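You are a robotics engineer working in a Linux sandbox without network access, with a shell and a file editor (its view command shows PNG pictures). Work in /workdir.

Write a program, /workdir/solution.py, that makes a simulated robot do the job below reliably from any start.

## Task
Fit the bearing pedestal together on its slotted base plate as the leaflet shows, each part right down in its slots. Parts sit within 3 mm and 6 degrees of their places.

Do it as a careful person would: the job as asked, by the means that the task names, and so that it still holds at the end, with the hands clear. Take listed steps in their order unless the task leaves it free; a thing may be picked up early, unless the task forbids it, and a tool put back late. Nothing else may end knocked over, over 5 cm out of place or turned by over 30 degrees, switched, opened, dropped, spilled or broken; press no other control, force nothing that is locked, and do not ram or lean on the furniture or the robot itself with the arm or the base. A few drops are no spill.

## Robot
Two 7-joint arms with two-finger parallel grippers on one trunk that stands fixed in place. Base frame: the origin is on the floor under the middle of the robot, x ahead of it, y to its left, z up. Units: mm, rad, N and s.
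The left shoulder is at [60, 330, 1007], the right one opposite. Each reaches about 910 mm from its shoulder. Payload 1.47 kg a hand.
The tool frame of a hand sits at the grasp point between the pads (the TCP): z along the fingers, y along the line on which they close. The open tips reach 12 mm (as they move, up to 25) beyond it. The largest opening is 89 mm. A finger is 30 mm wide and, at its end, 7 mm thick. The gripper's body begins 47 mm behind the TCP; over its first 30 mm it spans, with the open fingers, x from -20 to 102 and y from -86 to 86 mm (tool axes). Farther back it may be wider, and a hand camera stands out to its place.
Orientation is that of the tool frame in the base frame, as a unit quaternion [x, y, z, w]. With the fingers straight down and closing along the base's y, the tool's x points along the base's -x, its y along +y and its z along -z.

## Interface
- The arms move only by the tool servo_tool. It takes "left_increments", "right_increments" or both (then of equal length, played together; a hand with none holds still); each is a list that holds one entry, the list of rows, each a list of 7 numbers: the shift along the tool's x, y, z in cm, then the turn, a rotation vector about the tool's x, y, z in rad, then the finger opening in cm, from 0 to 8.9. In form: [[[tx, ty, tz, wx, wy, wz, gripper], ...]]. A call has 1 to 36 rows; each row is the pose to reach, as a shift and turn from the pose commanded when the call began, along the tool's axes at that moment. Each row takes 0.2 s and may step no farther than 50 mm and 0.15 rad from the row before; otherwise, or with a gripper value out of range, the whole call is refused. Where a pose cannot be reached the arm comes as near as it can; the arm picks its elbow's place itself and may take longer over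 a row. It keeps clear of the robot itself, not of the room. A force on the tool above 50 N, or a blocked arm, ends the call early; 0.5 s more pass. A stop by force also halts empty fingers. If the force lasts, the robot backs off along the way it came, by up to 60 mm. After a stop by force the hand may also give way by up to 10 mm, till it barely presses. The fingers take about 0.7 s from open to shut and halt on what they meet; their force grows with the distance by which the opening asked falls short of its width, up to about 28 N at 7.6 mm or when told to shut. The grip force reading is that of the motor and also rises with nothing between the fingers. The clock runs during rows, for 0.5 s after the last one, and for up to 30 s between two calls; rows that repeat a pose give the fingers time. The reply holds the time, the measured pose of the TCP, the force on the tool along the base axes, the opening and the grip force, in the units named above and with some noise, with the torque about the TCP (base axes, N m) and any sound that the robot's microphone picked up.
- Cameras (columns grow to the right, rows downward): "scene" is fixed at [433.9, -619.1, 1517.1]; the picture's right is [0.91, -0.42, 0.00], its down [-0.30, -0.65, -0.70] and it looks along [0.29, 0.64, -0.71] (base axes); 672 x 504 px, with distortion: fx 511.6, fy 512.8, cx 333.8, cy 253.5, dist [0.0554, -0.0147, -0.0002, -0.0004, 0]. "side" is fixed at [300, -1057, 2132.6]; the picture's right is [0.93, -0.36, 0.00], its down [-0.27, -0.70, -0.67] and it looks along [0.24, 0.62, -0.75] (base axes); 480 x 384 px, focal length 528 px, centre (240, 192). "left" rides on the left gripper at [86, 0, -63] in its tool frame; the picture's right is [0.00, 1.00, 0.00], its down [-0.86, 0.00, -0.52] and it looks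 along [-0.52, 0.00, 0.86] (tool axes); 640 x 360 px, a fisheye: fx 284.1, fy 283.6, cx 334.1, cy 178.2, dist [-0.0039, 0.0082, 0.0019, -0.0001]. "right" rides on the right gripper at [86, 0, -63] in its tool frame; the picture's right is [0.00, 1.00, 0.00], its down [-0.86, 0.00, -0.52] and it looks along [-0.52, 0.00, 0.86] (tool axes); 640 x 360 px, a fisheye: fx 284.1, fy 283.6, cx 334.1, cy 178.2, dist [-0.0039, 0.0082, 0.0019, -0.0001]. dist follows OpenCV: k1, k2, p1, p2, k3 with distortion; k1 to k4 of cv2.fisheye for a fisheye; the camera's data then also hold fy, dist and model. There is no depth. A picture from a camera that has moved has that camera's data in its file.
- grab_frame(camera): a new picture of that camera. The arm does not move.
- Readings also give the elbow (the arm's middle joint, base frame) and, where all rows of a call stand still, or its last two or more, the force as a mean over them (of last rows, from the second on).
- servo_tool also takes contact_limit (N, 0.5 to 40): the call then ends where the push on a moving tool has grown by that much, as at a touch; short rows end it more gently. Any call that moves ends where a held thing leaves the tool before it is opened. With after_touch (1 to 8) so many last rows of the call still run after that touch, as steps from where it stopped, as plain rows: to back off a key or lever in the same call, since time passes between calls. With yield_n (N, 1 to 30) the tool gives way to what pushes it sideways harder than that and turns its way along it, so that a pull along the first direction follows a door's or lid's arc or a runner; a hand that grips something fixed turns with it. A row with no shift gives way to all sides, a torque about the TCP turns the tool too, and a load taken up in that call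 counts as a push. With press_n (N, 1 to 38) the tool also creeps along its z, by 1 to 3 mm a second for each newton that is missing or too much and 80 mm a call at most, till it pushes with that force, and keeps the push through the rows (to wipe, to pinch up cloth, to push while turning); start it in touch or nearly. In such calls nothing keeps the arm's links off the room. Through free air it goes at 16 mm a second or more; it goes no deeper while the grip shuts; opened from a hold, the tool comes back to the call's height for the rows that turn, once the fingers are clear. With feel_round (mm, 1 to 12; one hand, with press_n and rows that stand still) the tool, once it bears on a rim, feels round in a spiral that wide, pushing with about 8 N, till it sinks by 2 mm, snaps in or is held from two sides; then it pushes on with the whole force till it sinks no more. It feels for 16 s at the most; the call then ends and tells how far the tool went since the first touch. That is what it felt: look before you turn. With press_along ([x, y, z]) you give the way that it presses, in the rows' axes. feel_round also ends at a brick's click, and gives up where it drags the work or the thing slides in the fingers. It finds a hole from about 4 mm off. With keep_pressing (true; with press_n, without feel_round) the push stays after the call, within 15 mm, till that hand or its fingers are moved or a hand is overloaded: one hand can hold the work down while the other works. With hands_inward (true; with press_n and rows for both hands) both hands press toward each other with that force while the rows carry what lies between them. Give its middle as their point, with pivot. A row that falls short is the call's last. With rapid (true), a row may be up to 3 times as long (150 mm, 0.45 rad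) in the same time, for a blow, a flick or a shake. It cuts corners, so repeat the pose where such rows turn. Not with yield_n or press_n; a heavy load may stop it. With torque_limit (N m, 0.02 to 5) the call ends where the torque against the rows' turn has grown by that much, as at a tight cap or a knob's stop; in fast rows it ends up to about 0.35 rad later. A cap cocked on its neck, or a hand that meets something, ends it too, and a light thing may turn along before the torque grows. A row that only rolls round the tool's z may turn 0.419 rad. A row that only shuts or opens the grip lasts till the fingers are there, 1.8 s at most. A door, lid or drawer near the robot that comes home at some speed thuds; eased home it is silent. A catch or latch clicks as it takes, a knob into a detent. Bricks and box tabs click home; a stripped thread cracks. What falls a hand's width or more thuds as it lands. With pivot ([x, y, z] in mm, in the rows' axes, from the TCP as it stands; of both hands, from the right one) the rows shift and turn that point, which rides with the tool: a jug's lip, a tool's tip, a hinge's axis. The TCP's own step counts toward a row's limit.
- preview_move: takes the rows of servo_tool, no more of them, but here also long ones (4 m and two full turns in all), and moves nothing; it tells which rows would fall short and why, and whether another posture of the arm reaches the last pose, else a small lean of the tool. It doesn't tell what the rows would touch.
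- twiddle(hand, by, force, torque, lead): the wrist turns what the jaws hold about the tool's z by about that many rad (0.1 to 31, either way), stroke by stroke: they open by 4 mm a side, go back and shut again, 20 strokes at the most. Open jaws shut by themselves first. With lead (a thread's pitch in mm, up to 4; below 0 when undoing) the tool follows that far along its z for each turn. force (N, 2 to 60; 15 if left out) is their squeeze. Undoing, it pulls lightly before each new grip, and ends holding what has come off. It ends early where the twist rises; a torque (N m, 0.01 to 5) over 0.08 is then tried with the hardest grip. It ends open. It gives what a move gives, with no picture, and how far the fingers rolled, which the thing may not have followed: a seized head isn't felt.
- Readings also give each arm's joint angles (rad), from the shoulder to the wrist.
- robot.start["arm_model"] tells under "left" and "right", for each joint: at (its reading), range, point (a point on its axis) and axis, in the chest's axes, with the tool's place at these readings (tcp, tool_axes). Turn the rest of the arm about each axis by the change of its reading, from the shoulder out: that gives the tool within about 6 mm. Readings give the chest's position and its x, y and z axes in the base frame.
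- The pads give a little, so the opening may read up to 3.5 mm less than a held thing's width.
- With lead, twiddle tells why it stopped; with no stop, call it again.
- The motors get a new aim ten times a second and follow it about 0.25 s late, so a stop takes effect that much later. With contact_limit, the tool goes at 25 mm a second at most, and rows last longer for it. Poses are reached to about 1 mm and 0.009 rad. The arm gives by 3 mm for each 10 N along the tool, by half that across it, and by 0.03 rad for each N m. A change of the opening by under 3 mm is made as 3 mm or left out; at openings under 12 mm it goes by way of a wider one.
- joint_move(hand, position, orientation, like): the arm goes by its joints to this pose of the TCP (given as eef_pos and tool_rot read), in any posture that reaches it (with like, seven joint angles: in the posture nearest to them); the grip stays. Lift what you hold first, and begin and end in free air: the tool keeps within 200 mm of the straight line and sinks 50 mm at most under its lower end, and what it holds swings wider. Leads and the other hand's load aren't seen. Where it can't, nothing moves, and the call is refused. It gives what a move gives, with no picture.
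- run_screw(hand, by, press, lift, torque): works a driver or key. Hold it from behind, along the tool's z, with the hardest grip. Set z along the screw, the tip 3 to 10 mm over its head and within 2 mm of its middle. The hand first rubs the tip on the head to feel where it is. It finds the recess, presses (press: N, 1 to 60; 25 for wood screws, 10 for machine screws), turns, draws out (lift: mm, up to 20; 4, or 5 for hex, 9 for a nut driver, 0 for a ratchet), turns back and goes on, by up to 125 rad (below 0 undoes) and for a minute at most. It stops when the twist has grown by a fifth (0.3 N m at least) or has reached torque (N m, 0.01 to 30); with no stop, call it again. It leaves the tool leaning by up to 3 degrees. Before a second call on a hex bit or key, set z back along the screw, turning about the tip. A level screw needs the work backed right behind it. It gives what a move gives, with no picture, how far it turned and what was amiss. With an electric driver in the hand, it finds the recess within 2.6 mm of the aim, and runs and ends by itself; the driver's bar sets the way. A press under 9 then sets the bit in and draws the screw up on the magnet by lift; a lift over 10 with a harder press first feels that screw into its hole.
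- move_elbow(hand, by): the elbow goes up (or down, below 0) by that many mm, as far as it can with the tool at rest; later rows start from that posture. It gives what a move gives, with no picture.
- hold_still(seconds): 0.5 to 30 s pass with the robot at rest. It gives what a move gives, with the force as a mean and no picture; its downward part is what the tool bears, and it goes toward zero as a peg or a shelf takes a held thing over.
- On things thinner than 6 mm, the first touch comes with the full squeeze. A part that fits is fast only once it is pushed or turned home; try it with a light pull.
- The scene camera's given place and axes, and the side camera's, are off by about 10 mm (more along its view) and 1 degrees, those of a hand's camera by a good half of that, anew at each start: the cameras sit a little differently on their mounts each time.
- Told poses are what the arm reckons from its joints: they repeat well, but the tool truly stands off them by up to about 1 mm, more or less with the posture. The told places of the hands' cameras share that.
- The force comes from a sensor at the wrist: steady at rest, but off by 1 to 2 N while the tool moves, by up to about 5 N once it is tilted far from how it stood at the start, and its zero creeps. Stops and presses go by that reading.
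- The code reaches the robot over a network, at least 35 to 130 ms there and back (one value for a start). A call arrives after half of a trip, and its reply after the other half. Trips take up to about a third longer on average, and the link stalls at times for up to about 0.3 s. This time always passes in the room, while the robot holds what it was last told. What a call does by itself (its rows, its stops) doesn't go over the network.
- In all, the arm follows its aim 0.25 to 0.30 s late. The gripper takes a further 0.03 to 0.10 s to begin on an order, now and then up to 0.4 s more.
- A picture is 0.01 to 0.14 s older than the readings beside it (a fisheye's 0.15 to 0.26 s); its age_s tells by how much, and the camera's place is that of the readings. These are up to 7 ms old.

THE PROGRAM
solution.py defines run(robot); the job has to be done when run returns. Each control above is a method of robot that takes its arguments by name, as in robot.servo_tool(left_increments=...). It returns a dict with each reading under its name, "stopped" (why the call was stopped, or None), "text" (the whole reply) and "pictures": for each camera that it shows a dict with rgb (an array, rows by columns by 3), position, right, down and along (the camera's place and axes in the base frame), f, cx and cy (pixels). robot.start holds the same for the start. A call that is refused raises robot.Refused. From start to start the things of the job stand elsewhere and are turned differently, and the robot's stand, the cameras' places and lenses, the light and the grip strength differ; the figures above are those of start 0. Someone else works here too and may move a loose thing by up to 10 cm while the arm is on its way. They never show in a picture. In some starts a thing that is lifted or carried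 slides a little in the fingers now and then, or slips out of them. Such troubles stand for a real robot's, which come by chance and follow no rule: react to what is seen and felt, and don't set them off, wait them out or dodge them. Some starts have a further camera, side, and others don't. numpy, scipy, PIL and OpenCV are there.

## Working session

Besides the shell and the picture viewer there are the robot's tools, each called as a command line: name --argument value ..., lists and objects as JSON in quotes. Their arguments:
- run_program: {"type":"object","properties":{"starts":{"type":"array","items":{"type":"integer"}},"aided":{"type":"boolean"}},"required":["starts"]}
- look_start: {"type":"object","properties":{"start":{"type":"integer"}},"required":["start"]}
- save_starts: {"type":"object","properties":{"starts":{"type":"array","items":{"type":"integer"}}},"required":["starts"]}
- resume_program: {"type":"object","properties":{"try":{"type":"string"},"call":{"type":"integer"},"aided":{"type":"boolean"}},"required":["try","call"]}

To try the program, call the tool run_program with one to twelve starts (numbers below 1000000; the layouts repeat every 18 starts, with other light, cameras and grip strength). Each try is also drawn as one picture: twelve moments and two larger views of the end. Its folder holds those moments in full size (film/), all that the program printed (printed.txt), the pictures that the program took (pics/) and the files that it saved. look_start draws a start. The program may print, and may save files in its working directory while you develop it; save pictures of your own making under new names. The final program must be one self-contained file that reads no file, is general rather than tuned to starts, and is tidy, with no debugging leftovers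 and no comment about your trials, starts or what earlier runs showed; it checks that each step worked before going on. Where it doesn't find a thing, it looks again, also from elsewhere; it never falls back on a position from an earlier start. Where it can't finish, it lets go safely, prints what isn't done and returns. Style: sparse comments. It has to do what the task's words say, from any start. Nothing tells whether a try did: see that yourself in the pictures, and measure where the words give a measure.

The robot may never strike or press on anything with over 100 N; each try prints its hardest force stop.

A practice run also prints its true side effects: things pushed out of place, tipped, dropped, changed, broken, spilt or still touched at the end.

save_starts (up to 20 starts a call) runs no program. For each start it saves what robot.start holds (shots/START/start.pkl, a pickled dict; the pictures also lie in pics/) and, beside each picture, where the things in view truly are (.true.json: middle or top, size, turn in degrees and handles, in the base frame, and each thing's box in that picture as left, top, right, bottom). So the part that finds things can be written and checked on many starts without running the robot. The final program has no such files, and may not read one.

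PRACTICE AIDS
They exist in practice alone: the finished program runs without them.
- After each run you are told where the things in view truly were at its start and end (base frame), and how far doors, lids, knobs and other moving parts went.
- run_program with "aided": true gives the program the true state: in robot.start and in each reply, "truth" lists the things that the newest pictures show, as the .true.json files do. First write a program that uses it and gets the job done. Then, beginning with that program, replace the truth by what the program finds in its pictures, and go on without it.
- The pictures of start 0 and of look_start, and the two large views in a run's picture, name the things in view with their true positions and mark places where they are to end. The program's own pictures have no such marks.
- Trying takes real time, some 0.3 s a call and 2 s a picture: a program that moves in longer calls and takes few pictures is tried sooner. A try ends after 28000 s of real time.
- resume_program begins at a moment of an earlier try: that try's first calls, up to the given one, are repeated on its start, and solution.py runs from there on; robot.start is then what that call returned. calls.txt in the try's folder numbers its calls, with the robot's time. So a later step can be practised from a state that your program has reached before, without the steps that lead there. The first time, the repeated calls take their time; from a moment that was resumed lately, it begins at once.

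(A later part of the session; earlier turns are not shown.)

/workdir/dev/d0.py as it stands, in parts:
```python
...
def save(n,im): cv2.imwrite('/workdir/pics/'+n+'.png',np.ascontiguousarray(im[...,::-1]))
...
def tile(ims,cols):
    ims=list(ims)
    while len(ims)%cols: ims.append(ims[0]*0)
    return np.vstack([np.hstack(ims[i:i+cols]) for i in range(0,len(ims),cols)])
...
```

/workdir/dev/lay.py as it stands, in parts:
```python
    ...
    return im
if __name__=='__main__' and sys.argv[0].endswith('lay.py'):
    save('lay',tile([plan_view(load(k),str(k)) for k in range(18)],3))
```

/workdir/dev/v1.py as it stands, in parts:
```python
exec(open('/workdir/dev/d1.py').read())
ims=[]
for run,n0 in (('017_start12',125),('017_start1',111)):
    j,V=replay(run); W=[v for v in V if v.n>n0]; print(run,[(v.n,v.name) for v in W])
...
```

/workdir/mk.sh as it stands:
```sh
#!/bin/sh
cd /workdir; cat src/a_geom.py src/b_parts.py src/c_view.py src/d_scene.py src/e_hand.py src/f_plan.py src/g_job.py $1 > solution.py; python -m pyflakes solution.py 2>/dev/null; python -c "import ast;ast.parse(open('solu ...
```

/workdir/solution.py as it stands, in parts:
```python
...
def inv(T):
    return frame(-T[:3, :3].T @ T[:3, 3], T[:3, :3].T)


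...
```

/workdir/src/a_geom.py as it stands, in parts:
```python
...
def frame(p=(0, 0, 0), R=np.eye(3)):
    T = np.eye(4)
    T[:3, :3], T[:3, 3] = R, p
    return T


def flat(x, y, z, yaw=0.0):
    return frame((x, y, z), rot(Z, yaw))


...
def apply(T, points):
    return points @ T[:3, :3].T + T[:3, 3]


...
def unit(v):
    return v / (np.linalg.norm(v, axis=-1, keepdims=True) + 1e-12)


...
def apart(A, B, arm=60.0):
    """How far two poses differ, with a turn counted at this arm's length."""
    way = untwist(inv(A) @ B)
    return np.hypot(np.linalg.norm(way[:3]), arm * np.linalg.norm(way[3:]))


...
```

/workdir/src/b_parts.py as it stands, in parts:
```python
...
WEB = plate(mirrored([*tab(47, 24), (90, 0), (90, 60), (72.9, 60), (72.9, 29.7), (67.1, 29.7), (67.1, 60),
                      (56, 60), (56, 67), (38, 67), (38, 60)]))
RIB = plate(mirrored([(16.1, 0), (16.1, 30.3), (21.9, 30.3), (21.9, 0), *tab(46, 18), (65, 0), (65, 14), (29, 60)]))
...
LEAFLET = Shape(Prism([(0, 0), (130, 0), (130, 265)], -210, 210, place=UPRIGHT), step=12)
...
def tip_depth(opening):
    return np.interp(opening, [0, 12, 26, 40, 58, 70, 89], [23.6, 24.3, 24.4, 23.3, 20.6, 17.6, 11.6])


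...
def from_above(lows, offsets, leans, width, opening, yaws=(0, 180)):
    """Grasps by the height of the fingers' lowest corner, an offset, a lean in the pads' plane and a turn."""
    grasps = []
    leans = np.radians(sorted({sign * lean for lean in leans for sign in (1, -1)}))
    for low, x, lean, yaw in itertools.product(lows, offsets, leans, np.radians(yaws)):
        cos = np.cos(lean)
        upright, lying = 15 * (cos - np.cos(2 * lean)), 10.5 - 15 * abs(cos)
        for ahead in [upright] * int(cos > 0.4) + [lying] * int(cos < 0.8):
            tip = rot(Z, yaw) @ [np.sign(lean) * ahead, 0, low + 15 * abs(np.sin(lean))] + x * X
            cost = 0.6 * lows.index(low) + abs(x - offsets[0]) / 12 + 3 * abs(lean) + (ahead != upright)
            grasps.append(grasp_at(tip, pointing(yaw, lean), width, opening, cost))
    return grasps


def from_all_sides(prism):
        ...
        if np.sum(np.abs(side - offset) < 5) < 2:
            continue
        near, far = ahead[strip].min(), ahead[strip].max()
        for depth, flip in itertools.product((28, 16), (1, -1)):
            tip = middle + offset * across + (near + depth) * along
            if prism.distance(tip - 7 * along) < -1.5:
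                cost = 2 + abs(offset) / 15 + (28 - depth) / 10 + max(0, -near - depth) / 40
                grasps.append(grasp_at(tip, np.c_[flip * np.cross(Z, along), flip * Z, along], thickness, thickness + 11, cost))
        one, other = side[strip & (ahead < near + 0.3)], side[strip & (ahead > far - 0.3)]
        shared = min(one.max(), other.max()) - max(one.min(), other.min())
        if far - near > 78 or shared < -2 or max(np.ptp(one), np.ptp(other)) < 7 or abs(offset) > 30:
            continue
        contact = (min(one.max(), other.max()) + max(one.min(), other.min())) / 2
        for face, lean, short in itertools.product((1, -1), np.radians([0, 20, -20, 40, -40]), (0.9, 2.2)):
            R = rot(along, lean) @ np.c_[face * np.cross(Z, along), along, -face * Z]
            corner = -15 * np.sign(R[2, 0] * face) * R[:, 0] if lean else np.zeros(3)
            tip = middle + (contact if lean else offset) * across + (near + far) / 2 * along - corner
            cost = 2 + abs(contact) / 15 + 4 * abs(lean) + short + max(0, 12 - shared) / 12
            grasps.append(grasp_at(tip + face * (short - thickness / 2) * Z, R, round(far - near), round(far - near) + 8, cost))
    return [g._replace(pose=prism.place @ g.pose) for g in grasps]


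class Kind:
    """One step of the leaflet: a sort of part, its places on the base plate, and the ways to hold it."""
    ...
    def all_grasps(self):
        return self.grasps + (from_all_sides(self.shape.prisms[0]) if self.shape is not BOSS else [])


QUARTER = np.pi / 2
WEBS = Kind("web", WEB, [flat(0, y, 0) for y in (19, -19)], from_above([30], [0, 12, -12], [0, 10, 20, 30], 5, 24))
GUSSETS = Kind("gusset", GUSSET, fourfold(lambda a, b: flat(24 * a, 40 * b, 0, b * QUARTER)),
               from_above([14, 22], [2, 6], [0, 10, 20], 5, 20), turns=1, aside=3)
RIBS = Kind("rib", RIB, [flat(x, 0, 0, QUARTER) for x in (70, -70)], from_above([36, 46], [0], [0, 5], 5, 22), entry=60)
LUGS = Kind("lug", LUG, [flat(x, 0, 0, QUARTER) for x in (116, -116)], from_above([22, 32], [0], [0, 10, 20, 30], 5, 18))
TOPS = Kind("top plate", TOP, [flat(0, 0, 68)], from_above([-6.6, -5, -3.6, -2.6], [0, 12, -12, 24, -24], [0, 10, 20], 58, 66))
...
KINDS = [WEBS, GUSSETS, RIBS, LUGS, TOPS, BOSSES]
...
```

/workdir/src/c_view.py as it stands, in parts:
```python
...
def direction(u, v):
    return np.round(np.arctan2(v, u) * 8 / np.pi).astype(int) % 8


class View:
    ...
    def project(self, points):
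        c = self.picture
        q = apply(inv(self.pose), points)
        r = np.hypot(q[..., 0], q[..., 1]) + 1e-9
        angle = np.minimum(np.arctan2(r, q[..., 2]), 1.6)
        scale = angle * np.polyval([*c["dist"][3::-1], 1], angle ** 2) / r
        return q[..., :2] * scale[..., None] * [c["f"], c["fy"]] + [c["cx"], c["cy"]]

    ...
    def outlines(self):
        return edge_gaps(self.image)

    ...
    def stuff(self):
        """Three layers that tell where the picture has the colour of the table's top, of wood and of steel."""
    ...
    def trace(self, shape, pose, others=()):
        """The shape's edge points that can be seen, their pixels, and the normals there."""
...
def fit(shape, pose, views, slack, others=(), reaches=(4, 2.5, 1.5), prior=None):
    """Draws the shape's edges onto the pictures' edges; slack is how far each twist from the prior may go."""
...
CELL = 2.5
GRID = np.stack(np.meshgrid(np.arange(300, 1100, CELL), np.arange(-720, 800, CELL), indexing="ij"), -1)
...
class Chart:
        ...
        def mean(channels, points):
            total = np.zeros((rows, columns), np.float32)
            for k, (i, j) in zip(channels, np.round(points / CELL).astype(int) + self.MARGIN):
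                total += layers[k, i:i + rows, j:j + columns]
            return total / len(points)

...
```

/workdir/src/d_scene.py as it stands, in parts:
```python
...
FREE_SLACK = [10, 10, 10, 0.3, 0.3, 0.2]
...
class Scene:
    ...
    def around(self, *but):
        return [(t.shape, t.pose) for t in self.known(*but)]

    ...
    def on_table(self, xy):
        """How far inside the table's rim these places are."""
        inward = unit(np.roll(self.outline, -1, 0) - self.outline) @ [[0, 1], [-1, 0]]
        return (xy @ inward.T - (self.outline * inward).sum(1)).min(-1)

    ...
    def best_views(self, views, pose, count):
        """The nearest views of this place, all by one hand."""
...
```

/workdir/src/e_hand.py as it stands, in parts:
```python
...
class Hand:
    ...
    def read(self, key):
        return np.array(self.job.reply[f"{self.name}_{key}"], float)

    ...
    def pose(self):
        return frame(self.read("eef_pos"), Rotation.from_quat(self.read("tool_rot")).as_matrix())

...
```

View /workdir/pics/v1.png

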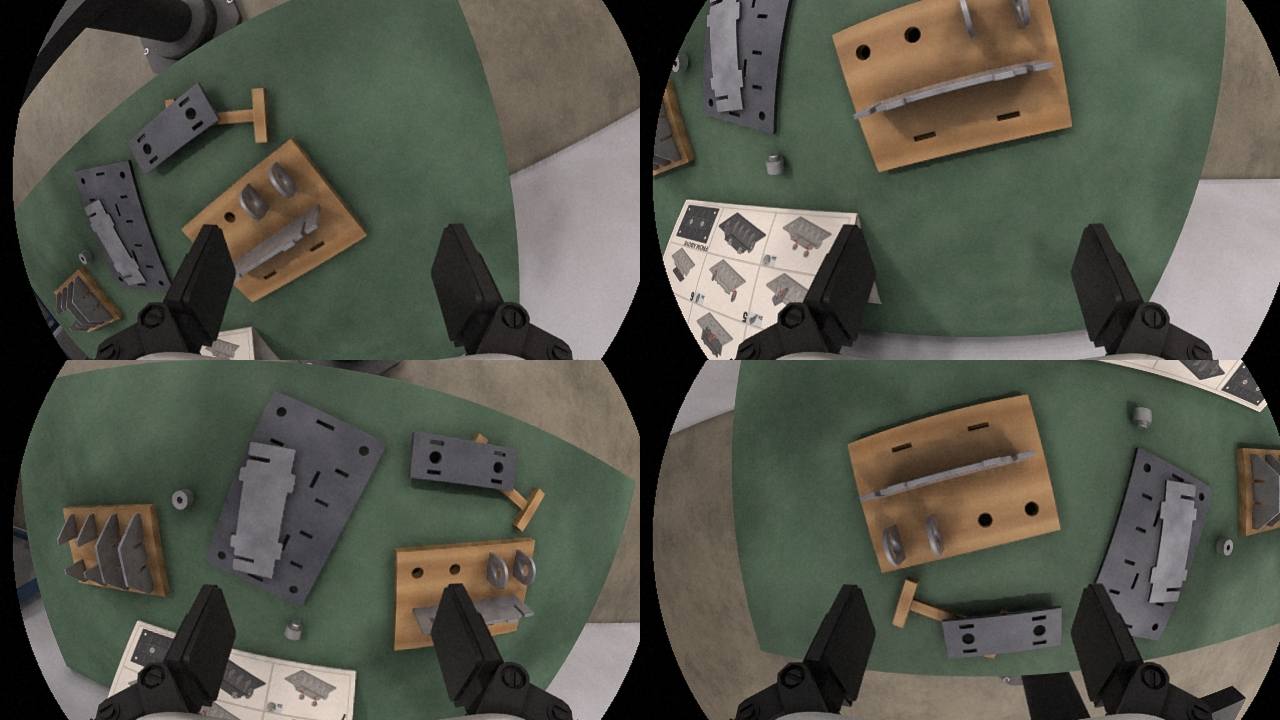

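```bash
cd /workdir; grep -h "touch" runs/017_start17/log.txt | head -20; cat > dev/h1.py <<'E'
exec(open('/workdir/dev/d1.py').read())
LAYERS = 44
def strange(self, view):
    """Where the picture has edges that no known thing accounts for, and where it can tell."""
    edges, known = view.outlines == 0, np.zeros(view.outlines.shape, np.uint8)
    for thing in self.known():
        _, uv, normal = view.trace(thing.shape, thing.pose, self.around(thing))
        for p, n in zip(uv, normal):
            a, b = (np.round(p + s * n[::-1] * [1, -1]).astype(int).tolist() for s in (3, -3))
            cv2.line(known[direction(*n)], a, b, 1, 4)
    telling = np.uint8(view.mask == 2)
    if self.leaflet.at is not None:
        uv = view.project(apply(self.leaflet.at, LEAFLET.points))
        cv2.fillConvexPoly(telling, cv2.convexHull(uv.round().astype(np.int32)), 0)
    new = edges.any(0) & ~(edges & (known > 0)).any(0)
    gaps = cv2.distanceTransform(np.uint8(~new), cv2.DIST_L2, 3)
    return np.exp(-0.5 * (gaps / 1.4) ** 2) * telling, np.float32(telling)
def traces(self, views):
    total, seen = np.zeros((2, LAYERS, *GRID.shape[:2]), np.float32)
    inside = self.on_table(GRID) > 8
    for view in views:
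        layers = np.dstack(strange(self, view))
        for k in range(LAYERS):
            points = np.c_[GRID[inside], np.full(inside.sum(), self.table + (k + 1) * CELL)]
            i = np.clip(view.project(points) + 0.5, 0, [view.width - 1, view.height - 1]).astype(int)
            weight = 1 / (1 + (((points - view.pose[:3, 3]) ** 2).sum(1) / 450 ** 2) ** 2)
            new, telling = layers[i[:, 1], i[:, 0]].T * weight
            total[k, inside] += new; seen[k, inside] += telling
    return total / (seen + 0.7)
if __name__=='__main__':
    j,V=replay('017_start12'); W=[v for v in V if 125<v.n<155]; S=restore(j,W[0])
    t0=time.time(); E=traces(S,W); print(time.time()-t0, E.max(), [(t,(E>t).sum()) for t in (.3,.4,.5,.6,.7)])
    np.save('/tmp/E.npy',E)
    ims=[np.uint8(np.dstack([strange(S,v)[0]*255,v.image[...,1]*.6,v.image[...,1]*.6])) for v in W[:4]]
    top=np.uint8(np.clip(E.max(0)[::-1,::-1]/.8,0,1)**2*255); top=cv2.resize(top,None,fx=2,fy=2); top=np.pad(top,((0,0),(0,1280-top.shape[1])))
    save('v1',np.vstack([tile(ims,2),np.dstack([top]*3)]))
E
python dev/h1.py
```

```text
[88]     touch [-0.13 -0.25 -0.14] [ 0.6 -0.2 -3.9]
[112]     touch [-0.02  0.26  5.01] [ 0.4  0.1 -4.4]
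[140]     touch [-0.44  0.15 -0.14] [-0.5  0.8  0.5]
[166]     touch [ 0.01 -0.33  0.37] [-0.2  0.9  0.6]
[192]     touch [ 0.07 -0.23 -0.59] [-0.5  1.   0.4]
[218]     touch [-0.14  0.08 -0.25] [-0.4  0.9  0.1]
[243]     touch [0.05 0.02 0.06] [-0.5  1.2 -2. ]
[268]     touch [-0.16 -0.19  0.55] [-0.5  0.7 -1.6]
[295]     touch [-0.49 -0.16 -0.12] [ 0.6 -0.2  0.5]
[321]     touch [-0.15  0.32  5.  ] [ 0.3 -0.1 -0.8]
[347]     touch [-0.22 -0.18  0.4 ] [-0.1  0.1 -4.5]
[373]     touch [ 0.51 -0.03  6.28] [-0.9  0.3  0.1]
[399]     touch [-0.12 -0.69  0.58] [0.1 0.2 0.3]
9.378385066986084 0.8510756 [(0.3, np.int64(246951)), (0.4, np.int64(86380)), (0.5, np.int64(25223)), (0.6, np.int64(7055)), (0.7, np.int64(1266))]
```

View /workdir/pics/v1.png

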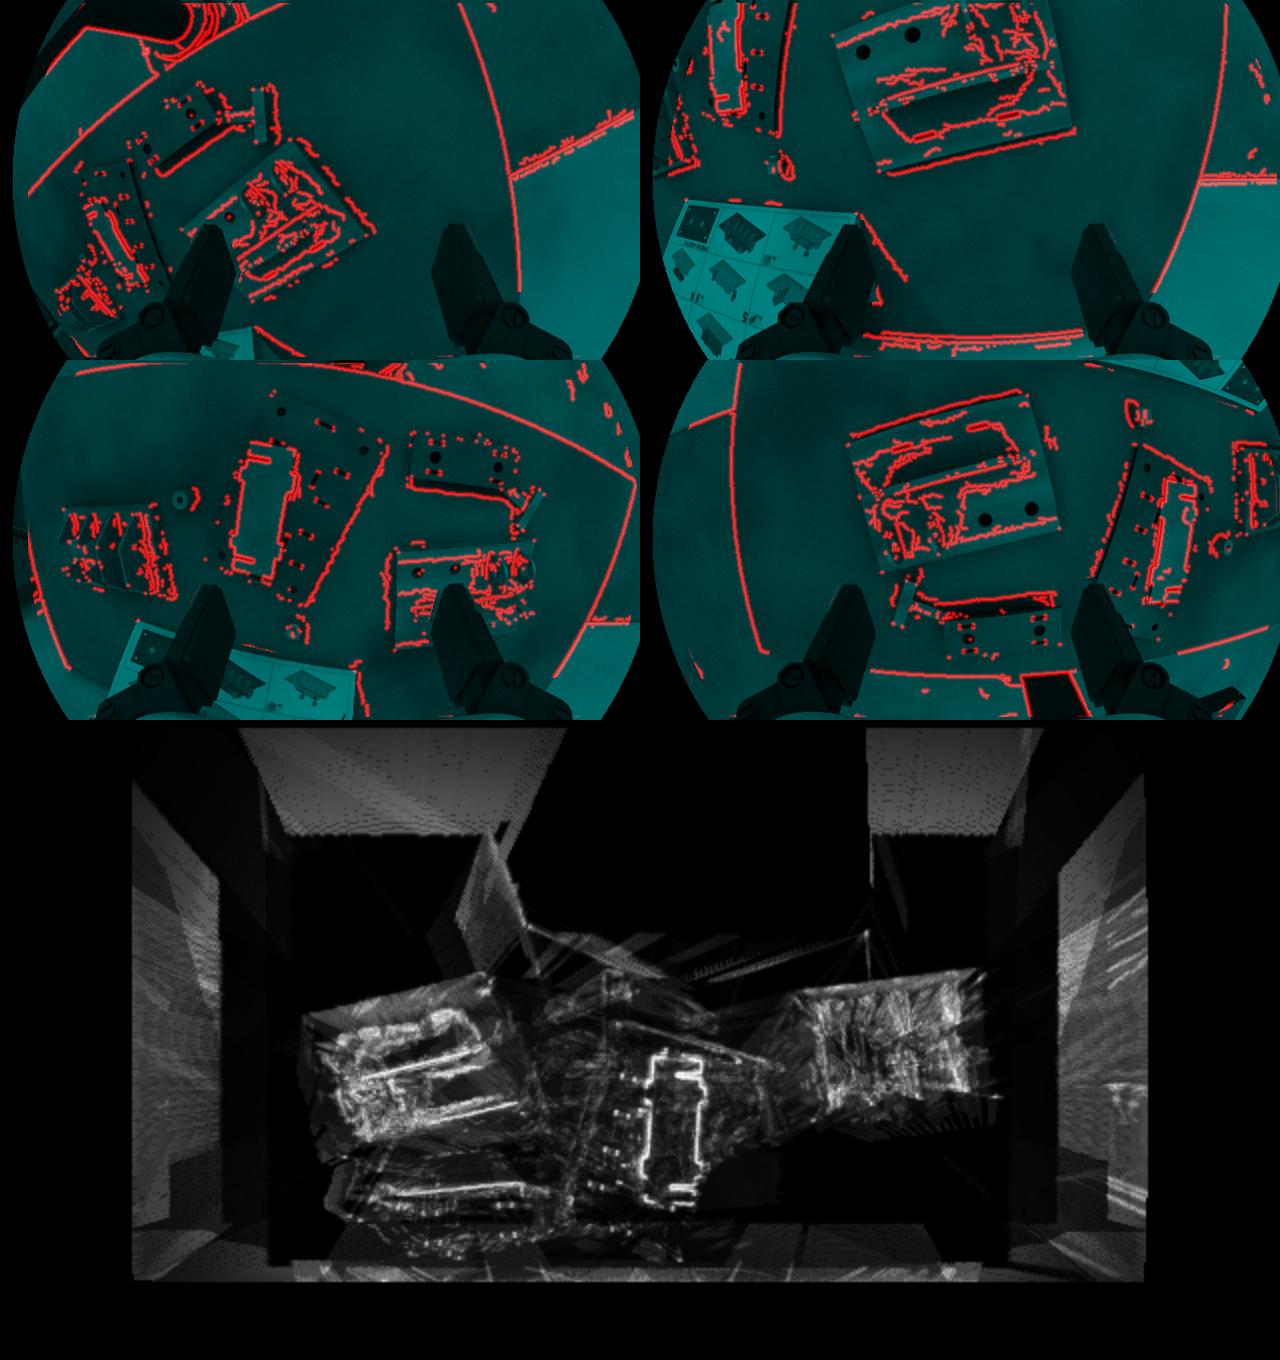

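```bash
cd /workdir; python - <<'E'
s=open('dev/h1.py').read()
s=s.replace("new = edges.any(0) & ~(edges & (known > 0)).any(0)\n","""steel = ndimage.binary_dilation(ndimage.binary_opening(view.stuff[..., 2]), iterations=2)
    new = edges.any(0) & ~(edges & (known > 0)).any(0) & steel
""")
s=s[:s.index("if __name__")]+'''
def hunt(self, shape, E, keep=12):
    rng = np.random.default_rng(0)
    corner = np.r_[GRID[0, 0], self.table + CELL]
    E = E.transpose(1, 2, 0)
    voxels = np.argwhere(E > np.partition(E.ravel(), -4000)[-4000])
    cloud, strength = corner + voxels * CELL, E[tuple(voxels.T)] ** 4
    prism = shape.prisms[0]
    rim = shape.edges[np.abs(shape.edges[:, 3:6] @ prism.place[:3, 2]) < 0.5, :3]
    rim = rim[rng.permutation(len(rim))[:80]] - shape.middle
    size = np.linalg.norm(shape.half)
    def score(field, R, p, count):
        out = []
        for part in np.array_split(np.arange(len(p)), 1 + len(p) // 5000):
            i = ((rim[:count] @ R[part].transpose(0, 2, 1) + p[part, None] - corner) / CELL + 0.5).astype(np.int32)
            under = i[..., 2] < -2
            i = np.clip(i, 0, np.array(E.shape) - 1)
            out.append((field[i[..., 0], i[..., 1], i[..., 2]] - under).mean(1))
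        return np.concatenate(out)
    n = 300000
    first = rng.choice(len(cloud), n, p=strength / strength.sum())
    near = cKDTree(cloud).query_ball_point(cloud, size)
    counts = np.array([len(k) for k in near]); starts = np.cumsum(counts) - counts; near = np.concatenate(near)
    a, b = (cloud[near[starts[first] + rng.integers(counts[first])]] - cloud[first] + rng.normal(0, 0.5, (n, 3)) for _ in range(2))
    normal = unit(np.cross(a, b)); along = unit(np.cross(normal, rng.normal(size=(n, 3))))
    R = np.stack([along, np.cross(normal, along), normal], 2) @ prism.place[:3, :3].T
    p = cloud[first] - (R @ rim[rng.integers(len(rim), size=n), :, None])[..., 0]
    sharp = np.float32(E ** 3)
    soft = ndimage.gaussian_filter(ndimage.maximum_filter(sharp, 3), 1.0)
    best = np.argsort(-score(soft, R, p, 40))[:3000]
    R, p = R[best], p[best]
    for field, count, scales in ((soft, 1500, np.geomspace(5, 2, 25)), (sharp, 400, np.geomspace(2.5, 0.6, 60))):
        value = score(field, R, p, 80); best = np.argsort(-value)[:count]; R, p, value = R[best], p[best], value[best]
        for scale in scales:
            for _ in range(3):
                d = rng.normal(0, scale, (count, 6)) * (rng.random((count, 6)) < 0.5)
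                R2 = R @ Rotation.from_rotvec(d[:, 3:] / np.linalg.norm(shape.half * (1 - np.eye(3)), axis=1) * 1.3).as_matrix(); p2 = p + (R @ d[:, :3, None])[..., 0]
                v2 = score(field, R2, p2, 80); better = v2 > value
                R[better], p[better], value[better] = R2[better], p2[better], v2[better]
    poses = []
    for i in np.argsort(-value):
        pose = frame(p[i], R[i])
        if all(apart(pose, other, size) > 12 for other, _ in poses): poses.append((pose, value[i]))
        if len(poses) == keep: break
    return [(pose @ frame(-shape.middle), v) for pose, v in poses]
if __name__=='__main__' and sys.argv[0].endswith('h1.py'):
    j,V=replay('017_start12'); W=[v for v in V if 125<v.n<155]; S=restore(j,W[0])
    t0=time.time(); E=traces(S,W); print(time.time()-t0, E.max(), [(t,(E>t).sum()) for t in (.3,.4,.5,.6,.7)])
    P=hunt(S,WEB,E); print(time.time()-t0)
    for pose,v in P:
        f=fit(WEB,pose,S.best_views(W,pose,3),FREE_SLACK,S.around()); print(round(v,3),round(f.share,2),f.count,apply(f.pose,WEB.middle).round(1),f.pose[:3,1].round(2),f.pose[:3,2].round(2))
    ims=[np.uint8(np.dstack([strange(S,v)[0]*255,v.image[...,1]*.6,v.image[...,1]*.6])) for v in W[2:4]]
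    top=np.uint8(np.clip(E.max(0)[::-1,::-1]/.8,0,1)**2*255); top=cv2.resize(top,None,fx=2,fy=2); top=np.pad(top,((0,0),(0,1280-top.shape[1])))
    save('v1',np.vstack([tile(ims,2),np.dstack([top]*3)]))
'''
open('dev/h1.py','w').write(s)
E
python dev/h1.py
```

```text
7.940031290054321 0.8510756 [(0.3, np.int64(143358)), (0.4, np.int64(43137)), (0.5, np.int64(10174)), (0.6, np.int64(3106)), (0.7, np.int64(745))]
10.579612970352173
0.302 0.75 942 [584.7 -43.8 751.4] [0. 0. 1.] [-0.06 -1.    0.  ]
0.287 0.75 942 [584.7 -43.8 751.4] [-0. -0. -1.] [-0.06 -1.    0.  ]
0.197 0.52 934 [584.6 -43.8 751.4] [ 0.   -0.01 -1.  ] [ 0.06  1.   -0.01]
0.197 0.62 1033 [584.5 -44.3 760.9] [-0.03 -0.28  0.96] [-0.05 -0.96 -0.28]
0.195 0.52 934 [584.6 -43.8 751.5] [-0.    0.01  1.  ] [ 0.06  1.   -0.01]
0.149 0.3 1014 [607.6 -45.3 751.5] [-0.  0.  1.] [-0.06 -1.    0.  ]
0.148 0.41 943 [584.1 -48.4 770.5] [ 0.05  0.61 -0.79] [-0.03 -0.79 -0.61]
0.148 0.24 870 [583.2 -35.4 750.9] [ 0.04 -0.05 -1.  ] [ 0.04 -1.    0.05]
0.146 0.36 906 [582.9 -73.5 750.9] [-0. -0. -1.] [ 0.06  1.   -0.  ]
0.144 0.31 896 [583.1 -73.5 749. ] [-0.   -0.09  1.  ] [0.05 0.99 0.09]
0.143 0.35 890 [582.9 -73.4 751.3] [0.01 0.02 1.  ] [ 0.06  1.   -0.02]
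0.142 0.26 868 [587.8 -34.1 752. ] [ 0.02 -0.07  1.  ] [-0.18 -0.98 -0.07]
```

View /workdir/pics/v1.png

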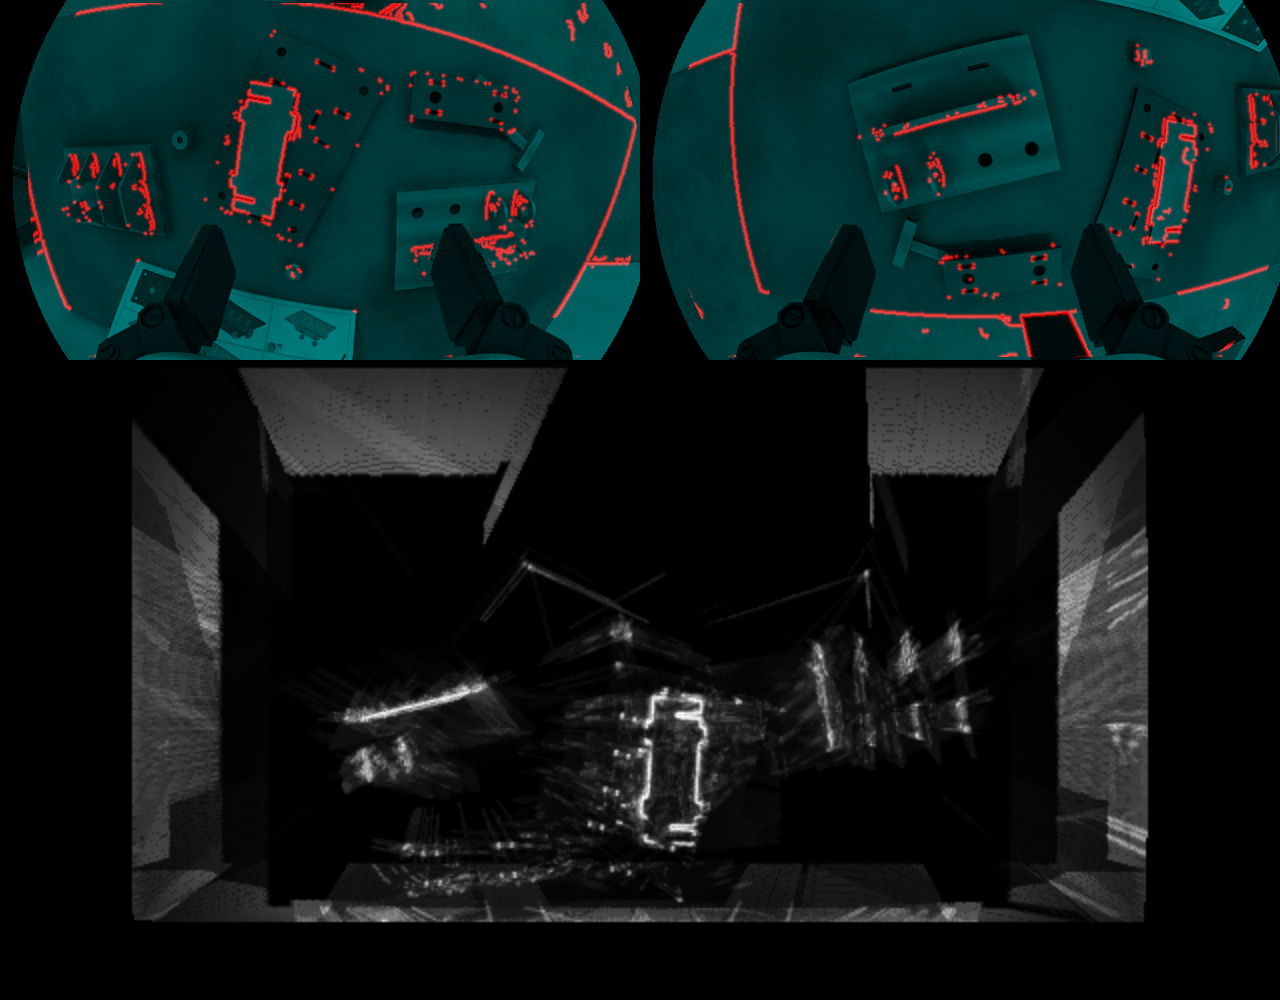

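```bash
cd /workdir; for r in runs/016* runs/017*; do echo $r; grep -h " held " $r/log.txt | grep -v "held thing" | python3 -c "
import sys,re,numpy as np
rows=[[float(x) for x in re.findall(r'-?\d+\.?\d*',l)] for l in sys.stdin]
a=np.array(rows)
if len(a):
  print(len(a),'share min',a[:,1].min(),'count min',a[:,2].min(),'max dev',np.abs(a[:,3:]).max(0))
  for r in a:
    if r[1]<.6 or np.abs(r[3:]).max()>1: print('  ',r)
"; done; tail -12 runs/017_start0/log.txt; tail -5 runs/017_start3/log.txt; cat runs/017_start3/printed.txt; sed -n 100,112p runs/017_start1/calls.txt | cut -c1-250
```

```text
runs/016_start16
runs/017_start0
runs/017_start1
2 share min 0.81 count min 45.0 max dev [0.35 0.29 0.67 0.01 0.05 0.07]
runs/017_start10
runs/017_start12
1 share min 0.95 count min 39.0 max dev [0.22 0.01 0.28 0.01 0.1  0.  ]
runs/017_start13
runs/017_start17
runs/017_start3
1 share min 0.92 count min 48.0 max dev [0.2  0.01 0.33 0.   0.04 0.  ]
runs/017_start9
      small board [ 664.3 -264.   758.3] yaw -115.6 up [-0.3 -0. ] 
      top plate [619.5 519.7 750.2] yaw 179.9 up [0.1 0.8] 
      plate rest [582.8 255.4 757.9] yaw 93.7 up [ 0.1 -0.1] 
      boss [ 582.  -100.4  746.9] yaw -60.0 up [ 0.  -0.1] 
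      boss [862.9 201.5 747.4] yaw -0.0 up [-0.2 -0.1]
[241] seat left web [  0. -19.   0.] yaw 180.0 up [-0.  0.]
[246]     held 0.72 85 [-0.36  0.01 -0.17 -0.01 -0.1   0.09]
[246]     locate base plate 0.64 623 [-0.38  0.5   0.3  -0.33 -0.01 -0.32]
[250]     held 0.85 85 [-0.19  0.02 -0.15 -0.    0.09 -0.01]
[250]     locate base plate 0.43 369 [-0.5   0.41 -0.01  0.12 -0.08  0.1 ]
[250] TROUBLE the base plate is not where it was
[252] real 642.33 cpu 51.17 MB 352
      boss [744.4 100.4 746.4] yaw 0.0 up [0.1 0. ] 
      boss [499.6 -79.6 746.5] yaw -120.0 up [-0.1 -0. ]
[145] park top plate
[145] TROUBLE there is no way to set a top plate aside
[146] real 417.32 cpu 48.44 MB 362
there is no way to set a top plate aside; looking again
there is no way to set a top plate aside; looking again
Not finished: there is no way to set a top plate aside.
100 204.1 s joint_move
101 205.3 s servo_tool
102 209.5 s servo_tool
103 210.6 s hold_still
104 210.6 s grab_frame
105 211.7 s servo_tool
106 214.5 s servo_tool
107 216.5 s servo_tool
108 219.8 s joint_move
109 220.8 s hold_still
110 220.8 s grab_frame
111 226.5 s joint_move
112 232.1 s joint_moveTraceback (most recent call last):
  File "<string>", line 4, in <module>
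    a=np.array(rows)
ValueError: setting an array element with a sequence. The requested array has an inhomogeneous shape after 1 dimensions. The detected shape was (30,) + inhomogeneous part.
Traceback (most recent call last):
  File "<string>", line 4, in <module>
    a=np.array(rows)
ValueError: setting an array element with a sequence. The requested array has an inhomogeneous shape after 1 dimensions. The detected shape was (11,) + inhomogeneous part.
Traceback (most recent call last):
  File "<string>", line 4, in <module>
    a=np.array(rows)
ValueError: setting an array element with a sequence. The requested array has an inhomogeneous shape after 1 dimensions. The detected shape was (32,) + inhomogeneous part.
Traceback (most recent call last):
  File "<string>", line 4, in <module>
    a=np.array(rows)
ValueError: setting an array element with a sequence. The requested array has an inhomogeneous shape after 1 dimensions. The detected shape was (32,) + inhomogeneous part.
Traceback (most recent call last):
  File "<string>", line 4, in <module>
    a=np.array(rows)
ValueError: setting an array element with a sequence. The requested array has an inhomogeneous shape after 1 dimensions. The detected shape was (29,) + inhomogeneous part.
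```

```bash
cd /workdir; cat > dev/held.py <<'E'
import sys,re,numpy as np
np.set_printoptions(suppress=True,precision=2,linewidth=200)
for r in sys.argv[1:]:
    a=np.array([[float(x) for x in re.findall(r'-?\d+\.?\d*(?:e-?\d+)?',l)] for l in open(r+'/log.txt') if '   held ' in l])
    if len(a):
        print(r,len(a),'share min',a[:,1].min(),'count min',a[:,2].min(),'max dev',np.abs(a[:,3:]).max(0))
        for x in a:
            if x[1]<.6 or np.abs(x[3:]).max()>1: print('  ',x)
E
python dev/held.py runs/016* runs/017*; grep -n "drag" -A8 runs/017_start0/log.txt | head -30; grep "inspect" runs/017_start17/log.txt
```

```text
runs/016_start16 27 share min 0.0 count min 0.0 max dev [0.36 0.39 1.14 0.13 0.32 0.2 ]
   [210.   0.   0.   0.   0.   0.   0.   0.   0.]
   [237.   0.   0.   0.   0.   0.   0.   0.   0.]
   [362.     0.76 305.     0.27  -0.25   1.14  -0.02  -0.16  -0.16]
runs/017_start0 10 share min 0.67 count min 49.0 max dev [0.5  0.27 0.53 0.07 0.32 0.13]
runs/017_start1 2 share min 0.81 count min 45.0 max dev [0.35 0.29 0.67 0.01 0.05 0.07]
runs/017_start10 28 share min 0.0 count min 0.0 max dev [0.6  0.63 0.73 0.24 0.29 0.19]
   [311.   0.   0.   0.   0.   0.   0.   0.   0.]
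   [337.   0.   0.   0.   0.   0.   0.   0.   0.]
runs/017_start12 1 share min 0.95 count min 39.0 max dev [0.22 0.01 0.28 0.01 0.1  0.  ]
runs/017_start13 29 share min 0.0 count min 0.0 max dev [0.83 0.33 0.78 0.16 0.25 0.17]
   [290.   0.   0.   0.   0.   0.   0.   0.   0.]
   [317.   0.   0.   0.   0.   0.   0.   0.   0.]
runs/017_start17 26 share min 0.0 count min 0.0 max dev [0.41 0.32 0.71 0.28 0.23 0.12]
   [164.   0.   0.   0.   0.   0.   0.   0.   0.]
   [190.   0.   0.   0.   0.   0.   0.   0.   0.]
runs/017_start3 1 share min 0.92 count min 48.0 max dev [0.2  0.01 0.33 0.   0.04 0.  ]
24:[108] drag large board [-40.  35.   0.] [744.5 285.3 758. ] yaw -90.3 up [-0.1  0. ]
25-[108] take_hold left web [752.5 285.3 758. ] yaw -90.3 up [-0.1  0. ] grasp [ 0.    0.   53.89] 0.00 goal [712.5 320.3 758. ] yaw -90.3 up [-0.1  0. ]
26-[113]     locate large board 0.80 675 [-0.11 -0.02  1.02  0.01  0.06  0.  ]
27-[116] take_hold -> True 4.90 [-0.18 -0.33 -0.53  0.2  -0.12 -0.07] [0.7 0.  0.6]
28-[122]     locate large board 0.79 676 [ 1.14  0.27  1.18  0.45 -0.06 -0.33]
29:[122] drag -> [703.4 320.  760.2] yaw -90.7 up [0.1 0.4]
30-[122] take_hold left web [711.4 319.9 760.3] yaw -90.7 up [0.1 0.4] grasp [ 0.    0.   53.89] 0.00 goal [660.9  23.9 749.2] yaw 167.2 up [-0.  -0.1]
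31-[127]     locate large board 0.74 717 [-0.1   0.26  0.25  0.2   0.14  0.01]
32-[130] take_hold -> True 4.90 [ 0.66 -0.11 -0.24 -0.08 -0.   -0.08] [ 0.2 -1.7  0.5]
33-[132] seat left web [ 0. 19.  0.] yaw -0.0 up [ 0. -0.]
34-[136]     held 0.71 83 [ 0.34  0.14 -0.19  0.01  0.18 -0.03]
35-[136]     locate base plate 0.82 405 [ 0.09  0.17 -0.24 -0.02 -0.03 -0.03]
36-[139]     held 0.78 83 [ 0.14  0.03 -0.2   0.   -0.02 -0.  ]
37-[139]     locate base plate 0.86 324 [-0.1   0.05  0.24 -0.01 -0.01 -0.04]
--
45:[147] drag base plate [-85.  10.   0.] [665.1  42.3 749.2] yaw 167.1 up [ 0.1 -0.1]
46-[147] take_hold left web [660.8  23.8 749.1] yaw 167.1 up [ 0.1 -0.1] grasp [ 0.    0.   53.89] 0.00 goal [575.8  33.8 749.1] yaw 167.1 up [ 0.1 -0.1]
47-[150]     locate base plate 0.81 539 [ 0.25  0.44 -0.11  0.   -0.03 -0.03]
48-[153] take_hold -> True 4.90 [ 0.27 -0.26 -4.02  0.03  0.16  0.2 ] [0.3 0.1 0.3]
49-[159]     locate base plate 0.68 572 [-3.99  1.17  0.11 -0.21 -0.05 -0.88]
50:[159] drag -> [587.7  51.4 749.2] yaw 166.2 up [ 0.1 -0.2]
51-[159] take_hold left web [761.7 319.4 761.1] yaw -90.7 up [-0.1  0.6] grasp [ 0.    0.   53.89] 0.00 goal [592.2  69.9 749.2] yaw -13.8 up [-0.1  0.2]
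52-[164]     locate large board 0.78 559 [ 0.6  -0.25 -0.21 -0.39 -0.09 -0.17]
53-[167] take_hold -> True 4.90 [ 0.06 -0.5  -0.   -0.06  0.01  0.25] [ 0.4 -0.1  0.5]
54-[169] seat left web [  0. -19.   0.] yaw 180.0 up [0. 0.]
55-[173]     held 0.67 84 [-0.12 -0.27 -0.26  0.07  0.12 -0.11]
56-[173]     locate base plate 0.62 615 [ 0.05  0.65  0.57 -0.37  0.13 -0.24]
57-[176]     held 0.85 84 [-0.2   0.01 -0.27  0.01  0.09  0.02]
58-[176]     locate base plate 0.46 365 [-0.18 -0.18 -0.48 -0.03 -0.04  0.22]
[93]     inspect 256 [0.87 0.89 0.89 0.86 0.83 0.82 0.81 0.82 0.8  0.81]
[118]     inspect 258 [0.9  0.9  0.87 0.85 0.85 0.83 0.84 0.82 0.79 0.8 ]
[145]     inspect 84 [0.92 0.92 0.9  0.89 0.87 0.86 0.84 0.83 0.81 0.81]
[171]     inspect 13 [0.   0.85 0.86 0.79 0.53 0.53 0.59 0.67 0.6  0.55]
[197]     inspect 0 [0.   0.   0.   0.   0.   0.   0.   0.   0.5  0.42]
[223]     inspect 64 [0.91 0.95 0.89 0.84 0.84 0.81 0.81 0.8  0.78 0.75]
[248]     inspect 132 [0.98 0.99 0.98 0.95 0.95 0.95 0.93 0.94 0.92 0.93]
[273]     inspect 132 [0.99 0.99 0.99 0.96 0.96 0.94 0.95 0.94 0.94 0.94]
[300]     inspect 105 [0.93 0.93 0.92 0.92 0.91 0.91 0.88 0.88 0.85 0.86]
[327]     inspect 106 [0.81 0.84 0.79 0.79 0.8  0.77 0.75 0.71 0.7  0.67]
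[352]     inspect 310 [0.74 0.85 0.82 0.76 0.59 0.44 0.3  0.26 0.29 0.3 ]
[379]     inspect 54 [0.48 0.87 0.89 0.89 0.65 0.43 0.38 0.34 0.28 0.28]
[404]     inspect 55 [0.69 0.95 0.91 0.85 0.47 0.39 0.3  0.33 0.29 0.24]
```

```bash
cd /workdir; cp -r src old/src_ctx3; python - <<'E'
import re
s=open('src/b_parts.py').read()
s=s.replace("abs(x - offsets[0]) / 12","abs(x) / 12")
old=s[s.index("        one, other = side[strip"):s.index("        for face, lean, short in")]
new='''        one, other = side[strip & (ahead < near + 0.3)], side[strip & (ahead > far - 0.3)]
        shared = min(one.max(), other.max()) - max(one.min(), other.min())
        contact = (min(one.max(), other.max()) + max(one.min(), other.min())) / 2
        widths = [np.ptp(ahead[np.abs(side - offset) < half]) for half in (11, 18)]
        if far - near > 78 or shared < -2 or max(np.ptp(one), np.ptp(other)) < 7 or np.ptp(widths) > 0.5 or abs(offset) > 30:
            continue
'''
s=s.replace(old,new)
s=s.replace("from_above([30], [0, 12, -12], [0, 10, 20, 30], 5, 24)","from_above([30], [0, 12, -12, 24, -24], [0, 10, 20, 30], 5, 24)")
s=s.replace('''RIBS = Kind("rib", RIB, [flat(x, 0, 0, QUARTER) for x in (70, -70)], from_above([36, 46], [0], [0, 5], 5, 22), entry=60)''',
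'''RIBS = Kind("rib", RIB, [flat(x, 0, 0, QUARTER) for x in (70, -70)],
            from_above([36, 46], [0], [0, 5], 5, 22) + from_above([18], [40, -40], [0, 15], 5, 20), entry=60)''')
open('src/b_parts.py','w').write(s)
E
cat > dev/t1.py <<'E'
exec(open('/workdir/dev/d0.py').read())
for k in KINDS[:-1]:
    G=k.all_grasps[len(k.grasps):]; P=k.shape.prisms[0].place
    print(k.name,len(k.grasps),len(G))
    for g in G:
        T=inv(P)@g.pose
        if g.width>10 and T[2,2]<-.999 and g.cost<10 and abs(T[2,3]-tip_depth(g.width)-k.shape.prisms[0].low-.9)<.1: print('   ',g.width,T[:2,3].round(1),T[:2,1].round(2),round(g.cost,1))
E
python dev/t1.py
```

```text
web 70 504
    60 [-0.1 30. ] [0. 1.] 2.9
    60 [-10.1  30. ] [0. 1.] 3.5
    60 [ 9.9 30. ] [0. 1.] 3.6
    60 [-0.1 30. ] [-0. -1.] 2.9
    60 [ 9.9 30. ] [-0. -1.] 3.6
    60 [-10.1  30. ] [-0. -1.] 3.5
gusset 40 496
    43 [ 3.5 18.1] [1. 0.] 3.9
    43 [3.5 8.1] [1. 0.] 3.7
    43 [ 3.5 -3.9] [1. 0.] 3.9
    57 [-0.8 21.5] [0. 1.] 4.3
    57 [-10.8  21.5] [0. 1.] 4.3
    43 [ 3.5 18.1] [-1.  0.] 3.9
    43 [3.5 8.1] [-1.  0.] 3.7
    43 [ 3.5 -3.9] [-1.  0.] 3.9
    57 [-0.8 21.5] [-0. -1.] 4.3
    57 [-10.8  21.5] [-0. -1.] 4.3
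rib 24 542
    60 [ 0.1 30. ] [0. 1.] 2.9
    60 [-9.9 30. ] [0. 1.] 3.6
    60 [10.1 30. ] [0. 1.] 3.6
    60 [ 0.1 30. ] [-0. -1.] 2.9
    60 [10.1 30. ] [-0. -1.] 3.6
    60 [-9.9 30. ] [-0. -1.] 3.6
lug 28 600
    44 [-0.  20.7] [1. 0.] 3.0
    44 [-0.  30.7] [1. 0.] 3.2
    44 [-0.  10.7] [1. 0.] 3.4
    44 [-0.  -1.3] [1. 0.] 3.8
    59 [ 0.1 22.5] [0. 1.] 3.5
    59 [-9.9 22.5] [0. 1.] 3.5
    59 [10.1 22.5] [0. 1.] 3.5
    44 [ 0.  20.7] [-1.  0.] 3.0
    44 [-0.  10.7] [-1.  0.] 3.4
    44 [ 0.  30.7] [-1.  0.] 3.2
    44 [-0.  -1.3] [-1.  0.] 3.8
    59 [ 0.1 22.5] [-0. -1.] 3.5
    59 [10.1 22.5] [-0. -1.] 3.5
    59 [-9.9 22.5] [-0. -1.] 3.5
top plate 200 568
    58 [ 0.1 -0. ] [0. 1.] 2.9
    58 [-9.9 -0. ] [0. 1.] 3.6
    58 [10.1  0. ] [0. 1.] 3.6
    58 [-21.9   0. ] [0. 1.] 4.4
    58 [22.1 -0. ] [0. 1.] 4.4
    58 [ 0.1 -0. ] [-0. -1.] 2.9
    58 [10.1  0. ] [-0. -1.] 3.6
    58 [-9.9 -0. ] [-0. -1.] 3.6
    58 [22.1 -0. ] [-0. -1.] 4.4
    58 [-21.9   0. ] [-0. -1.] 4.4
```

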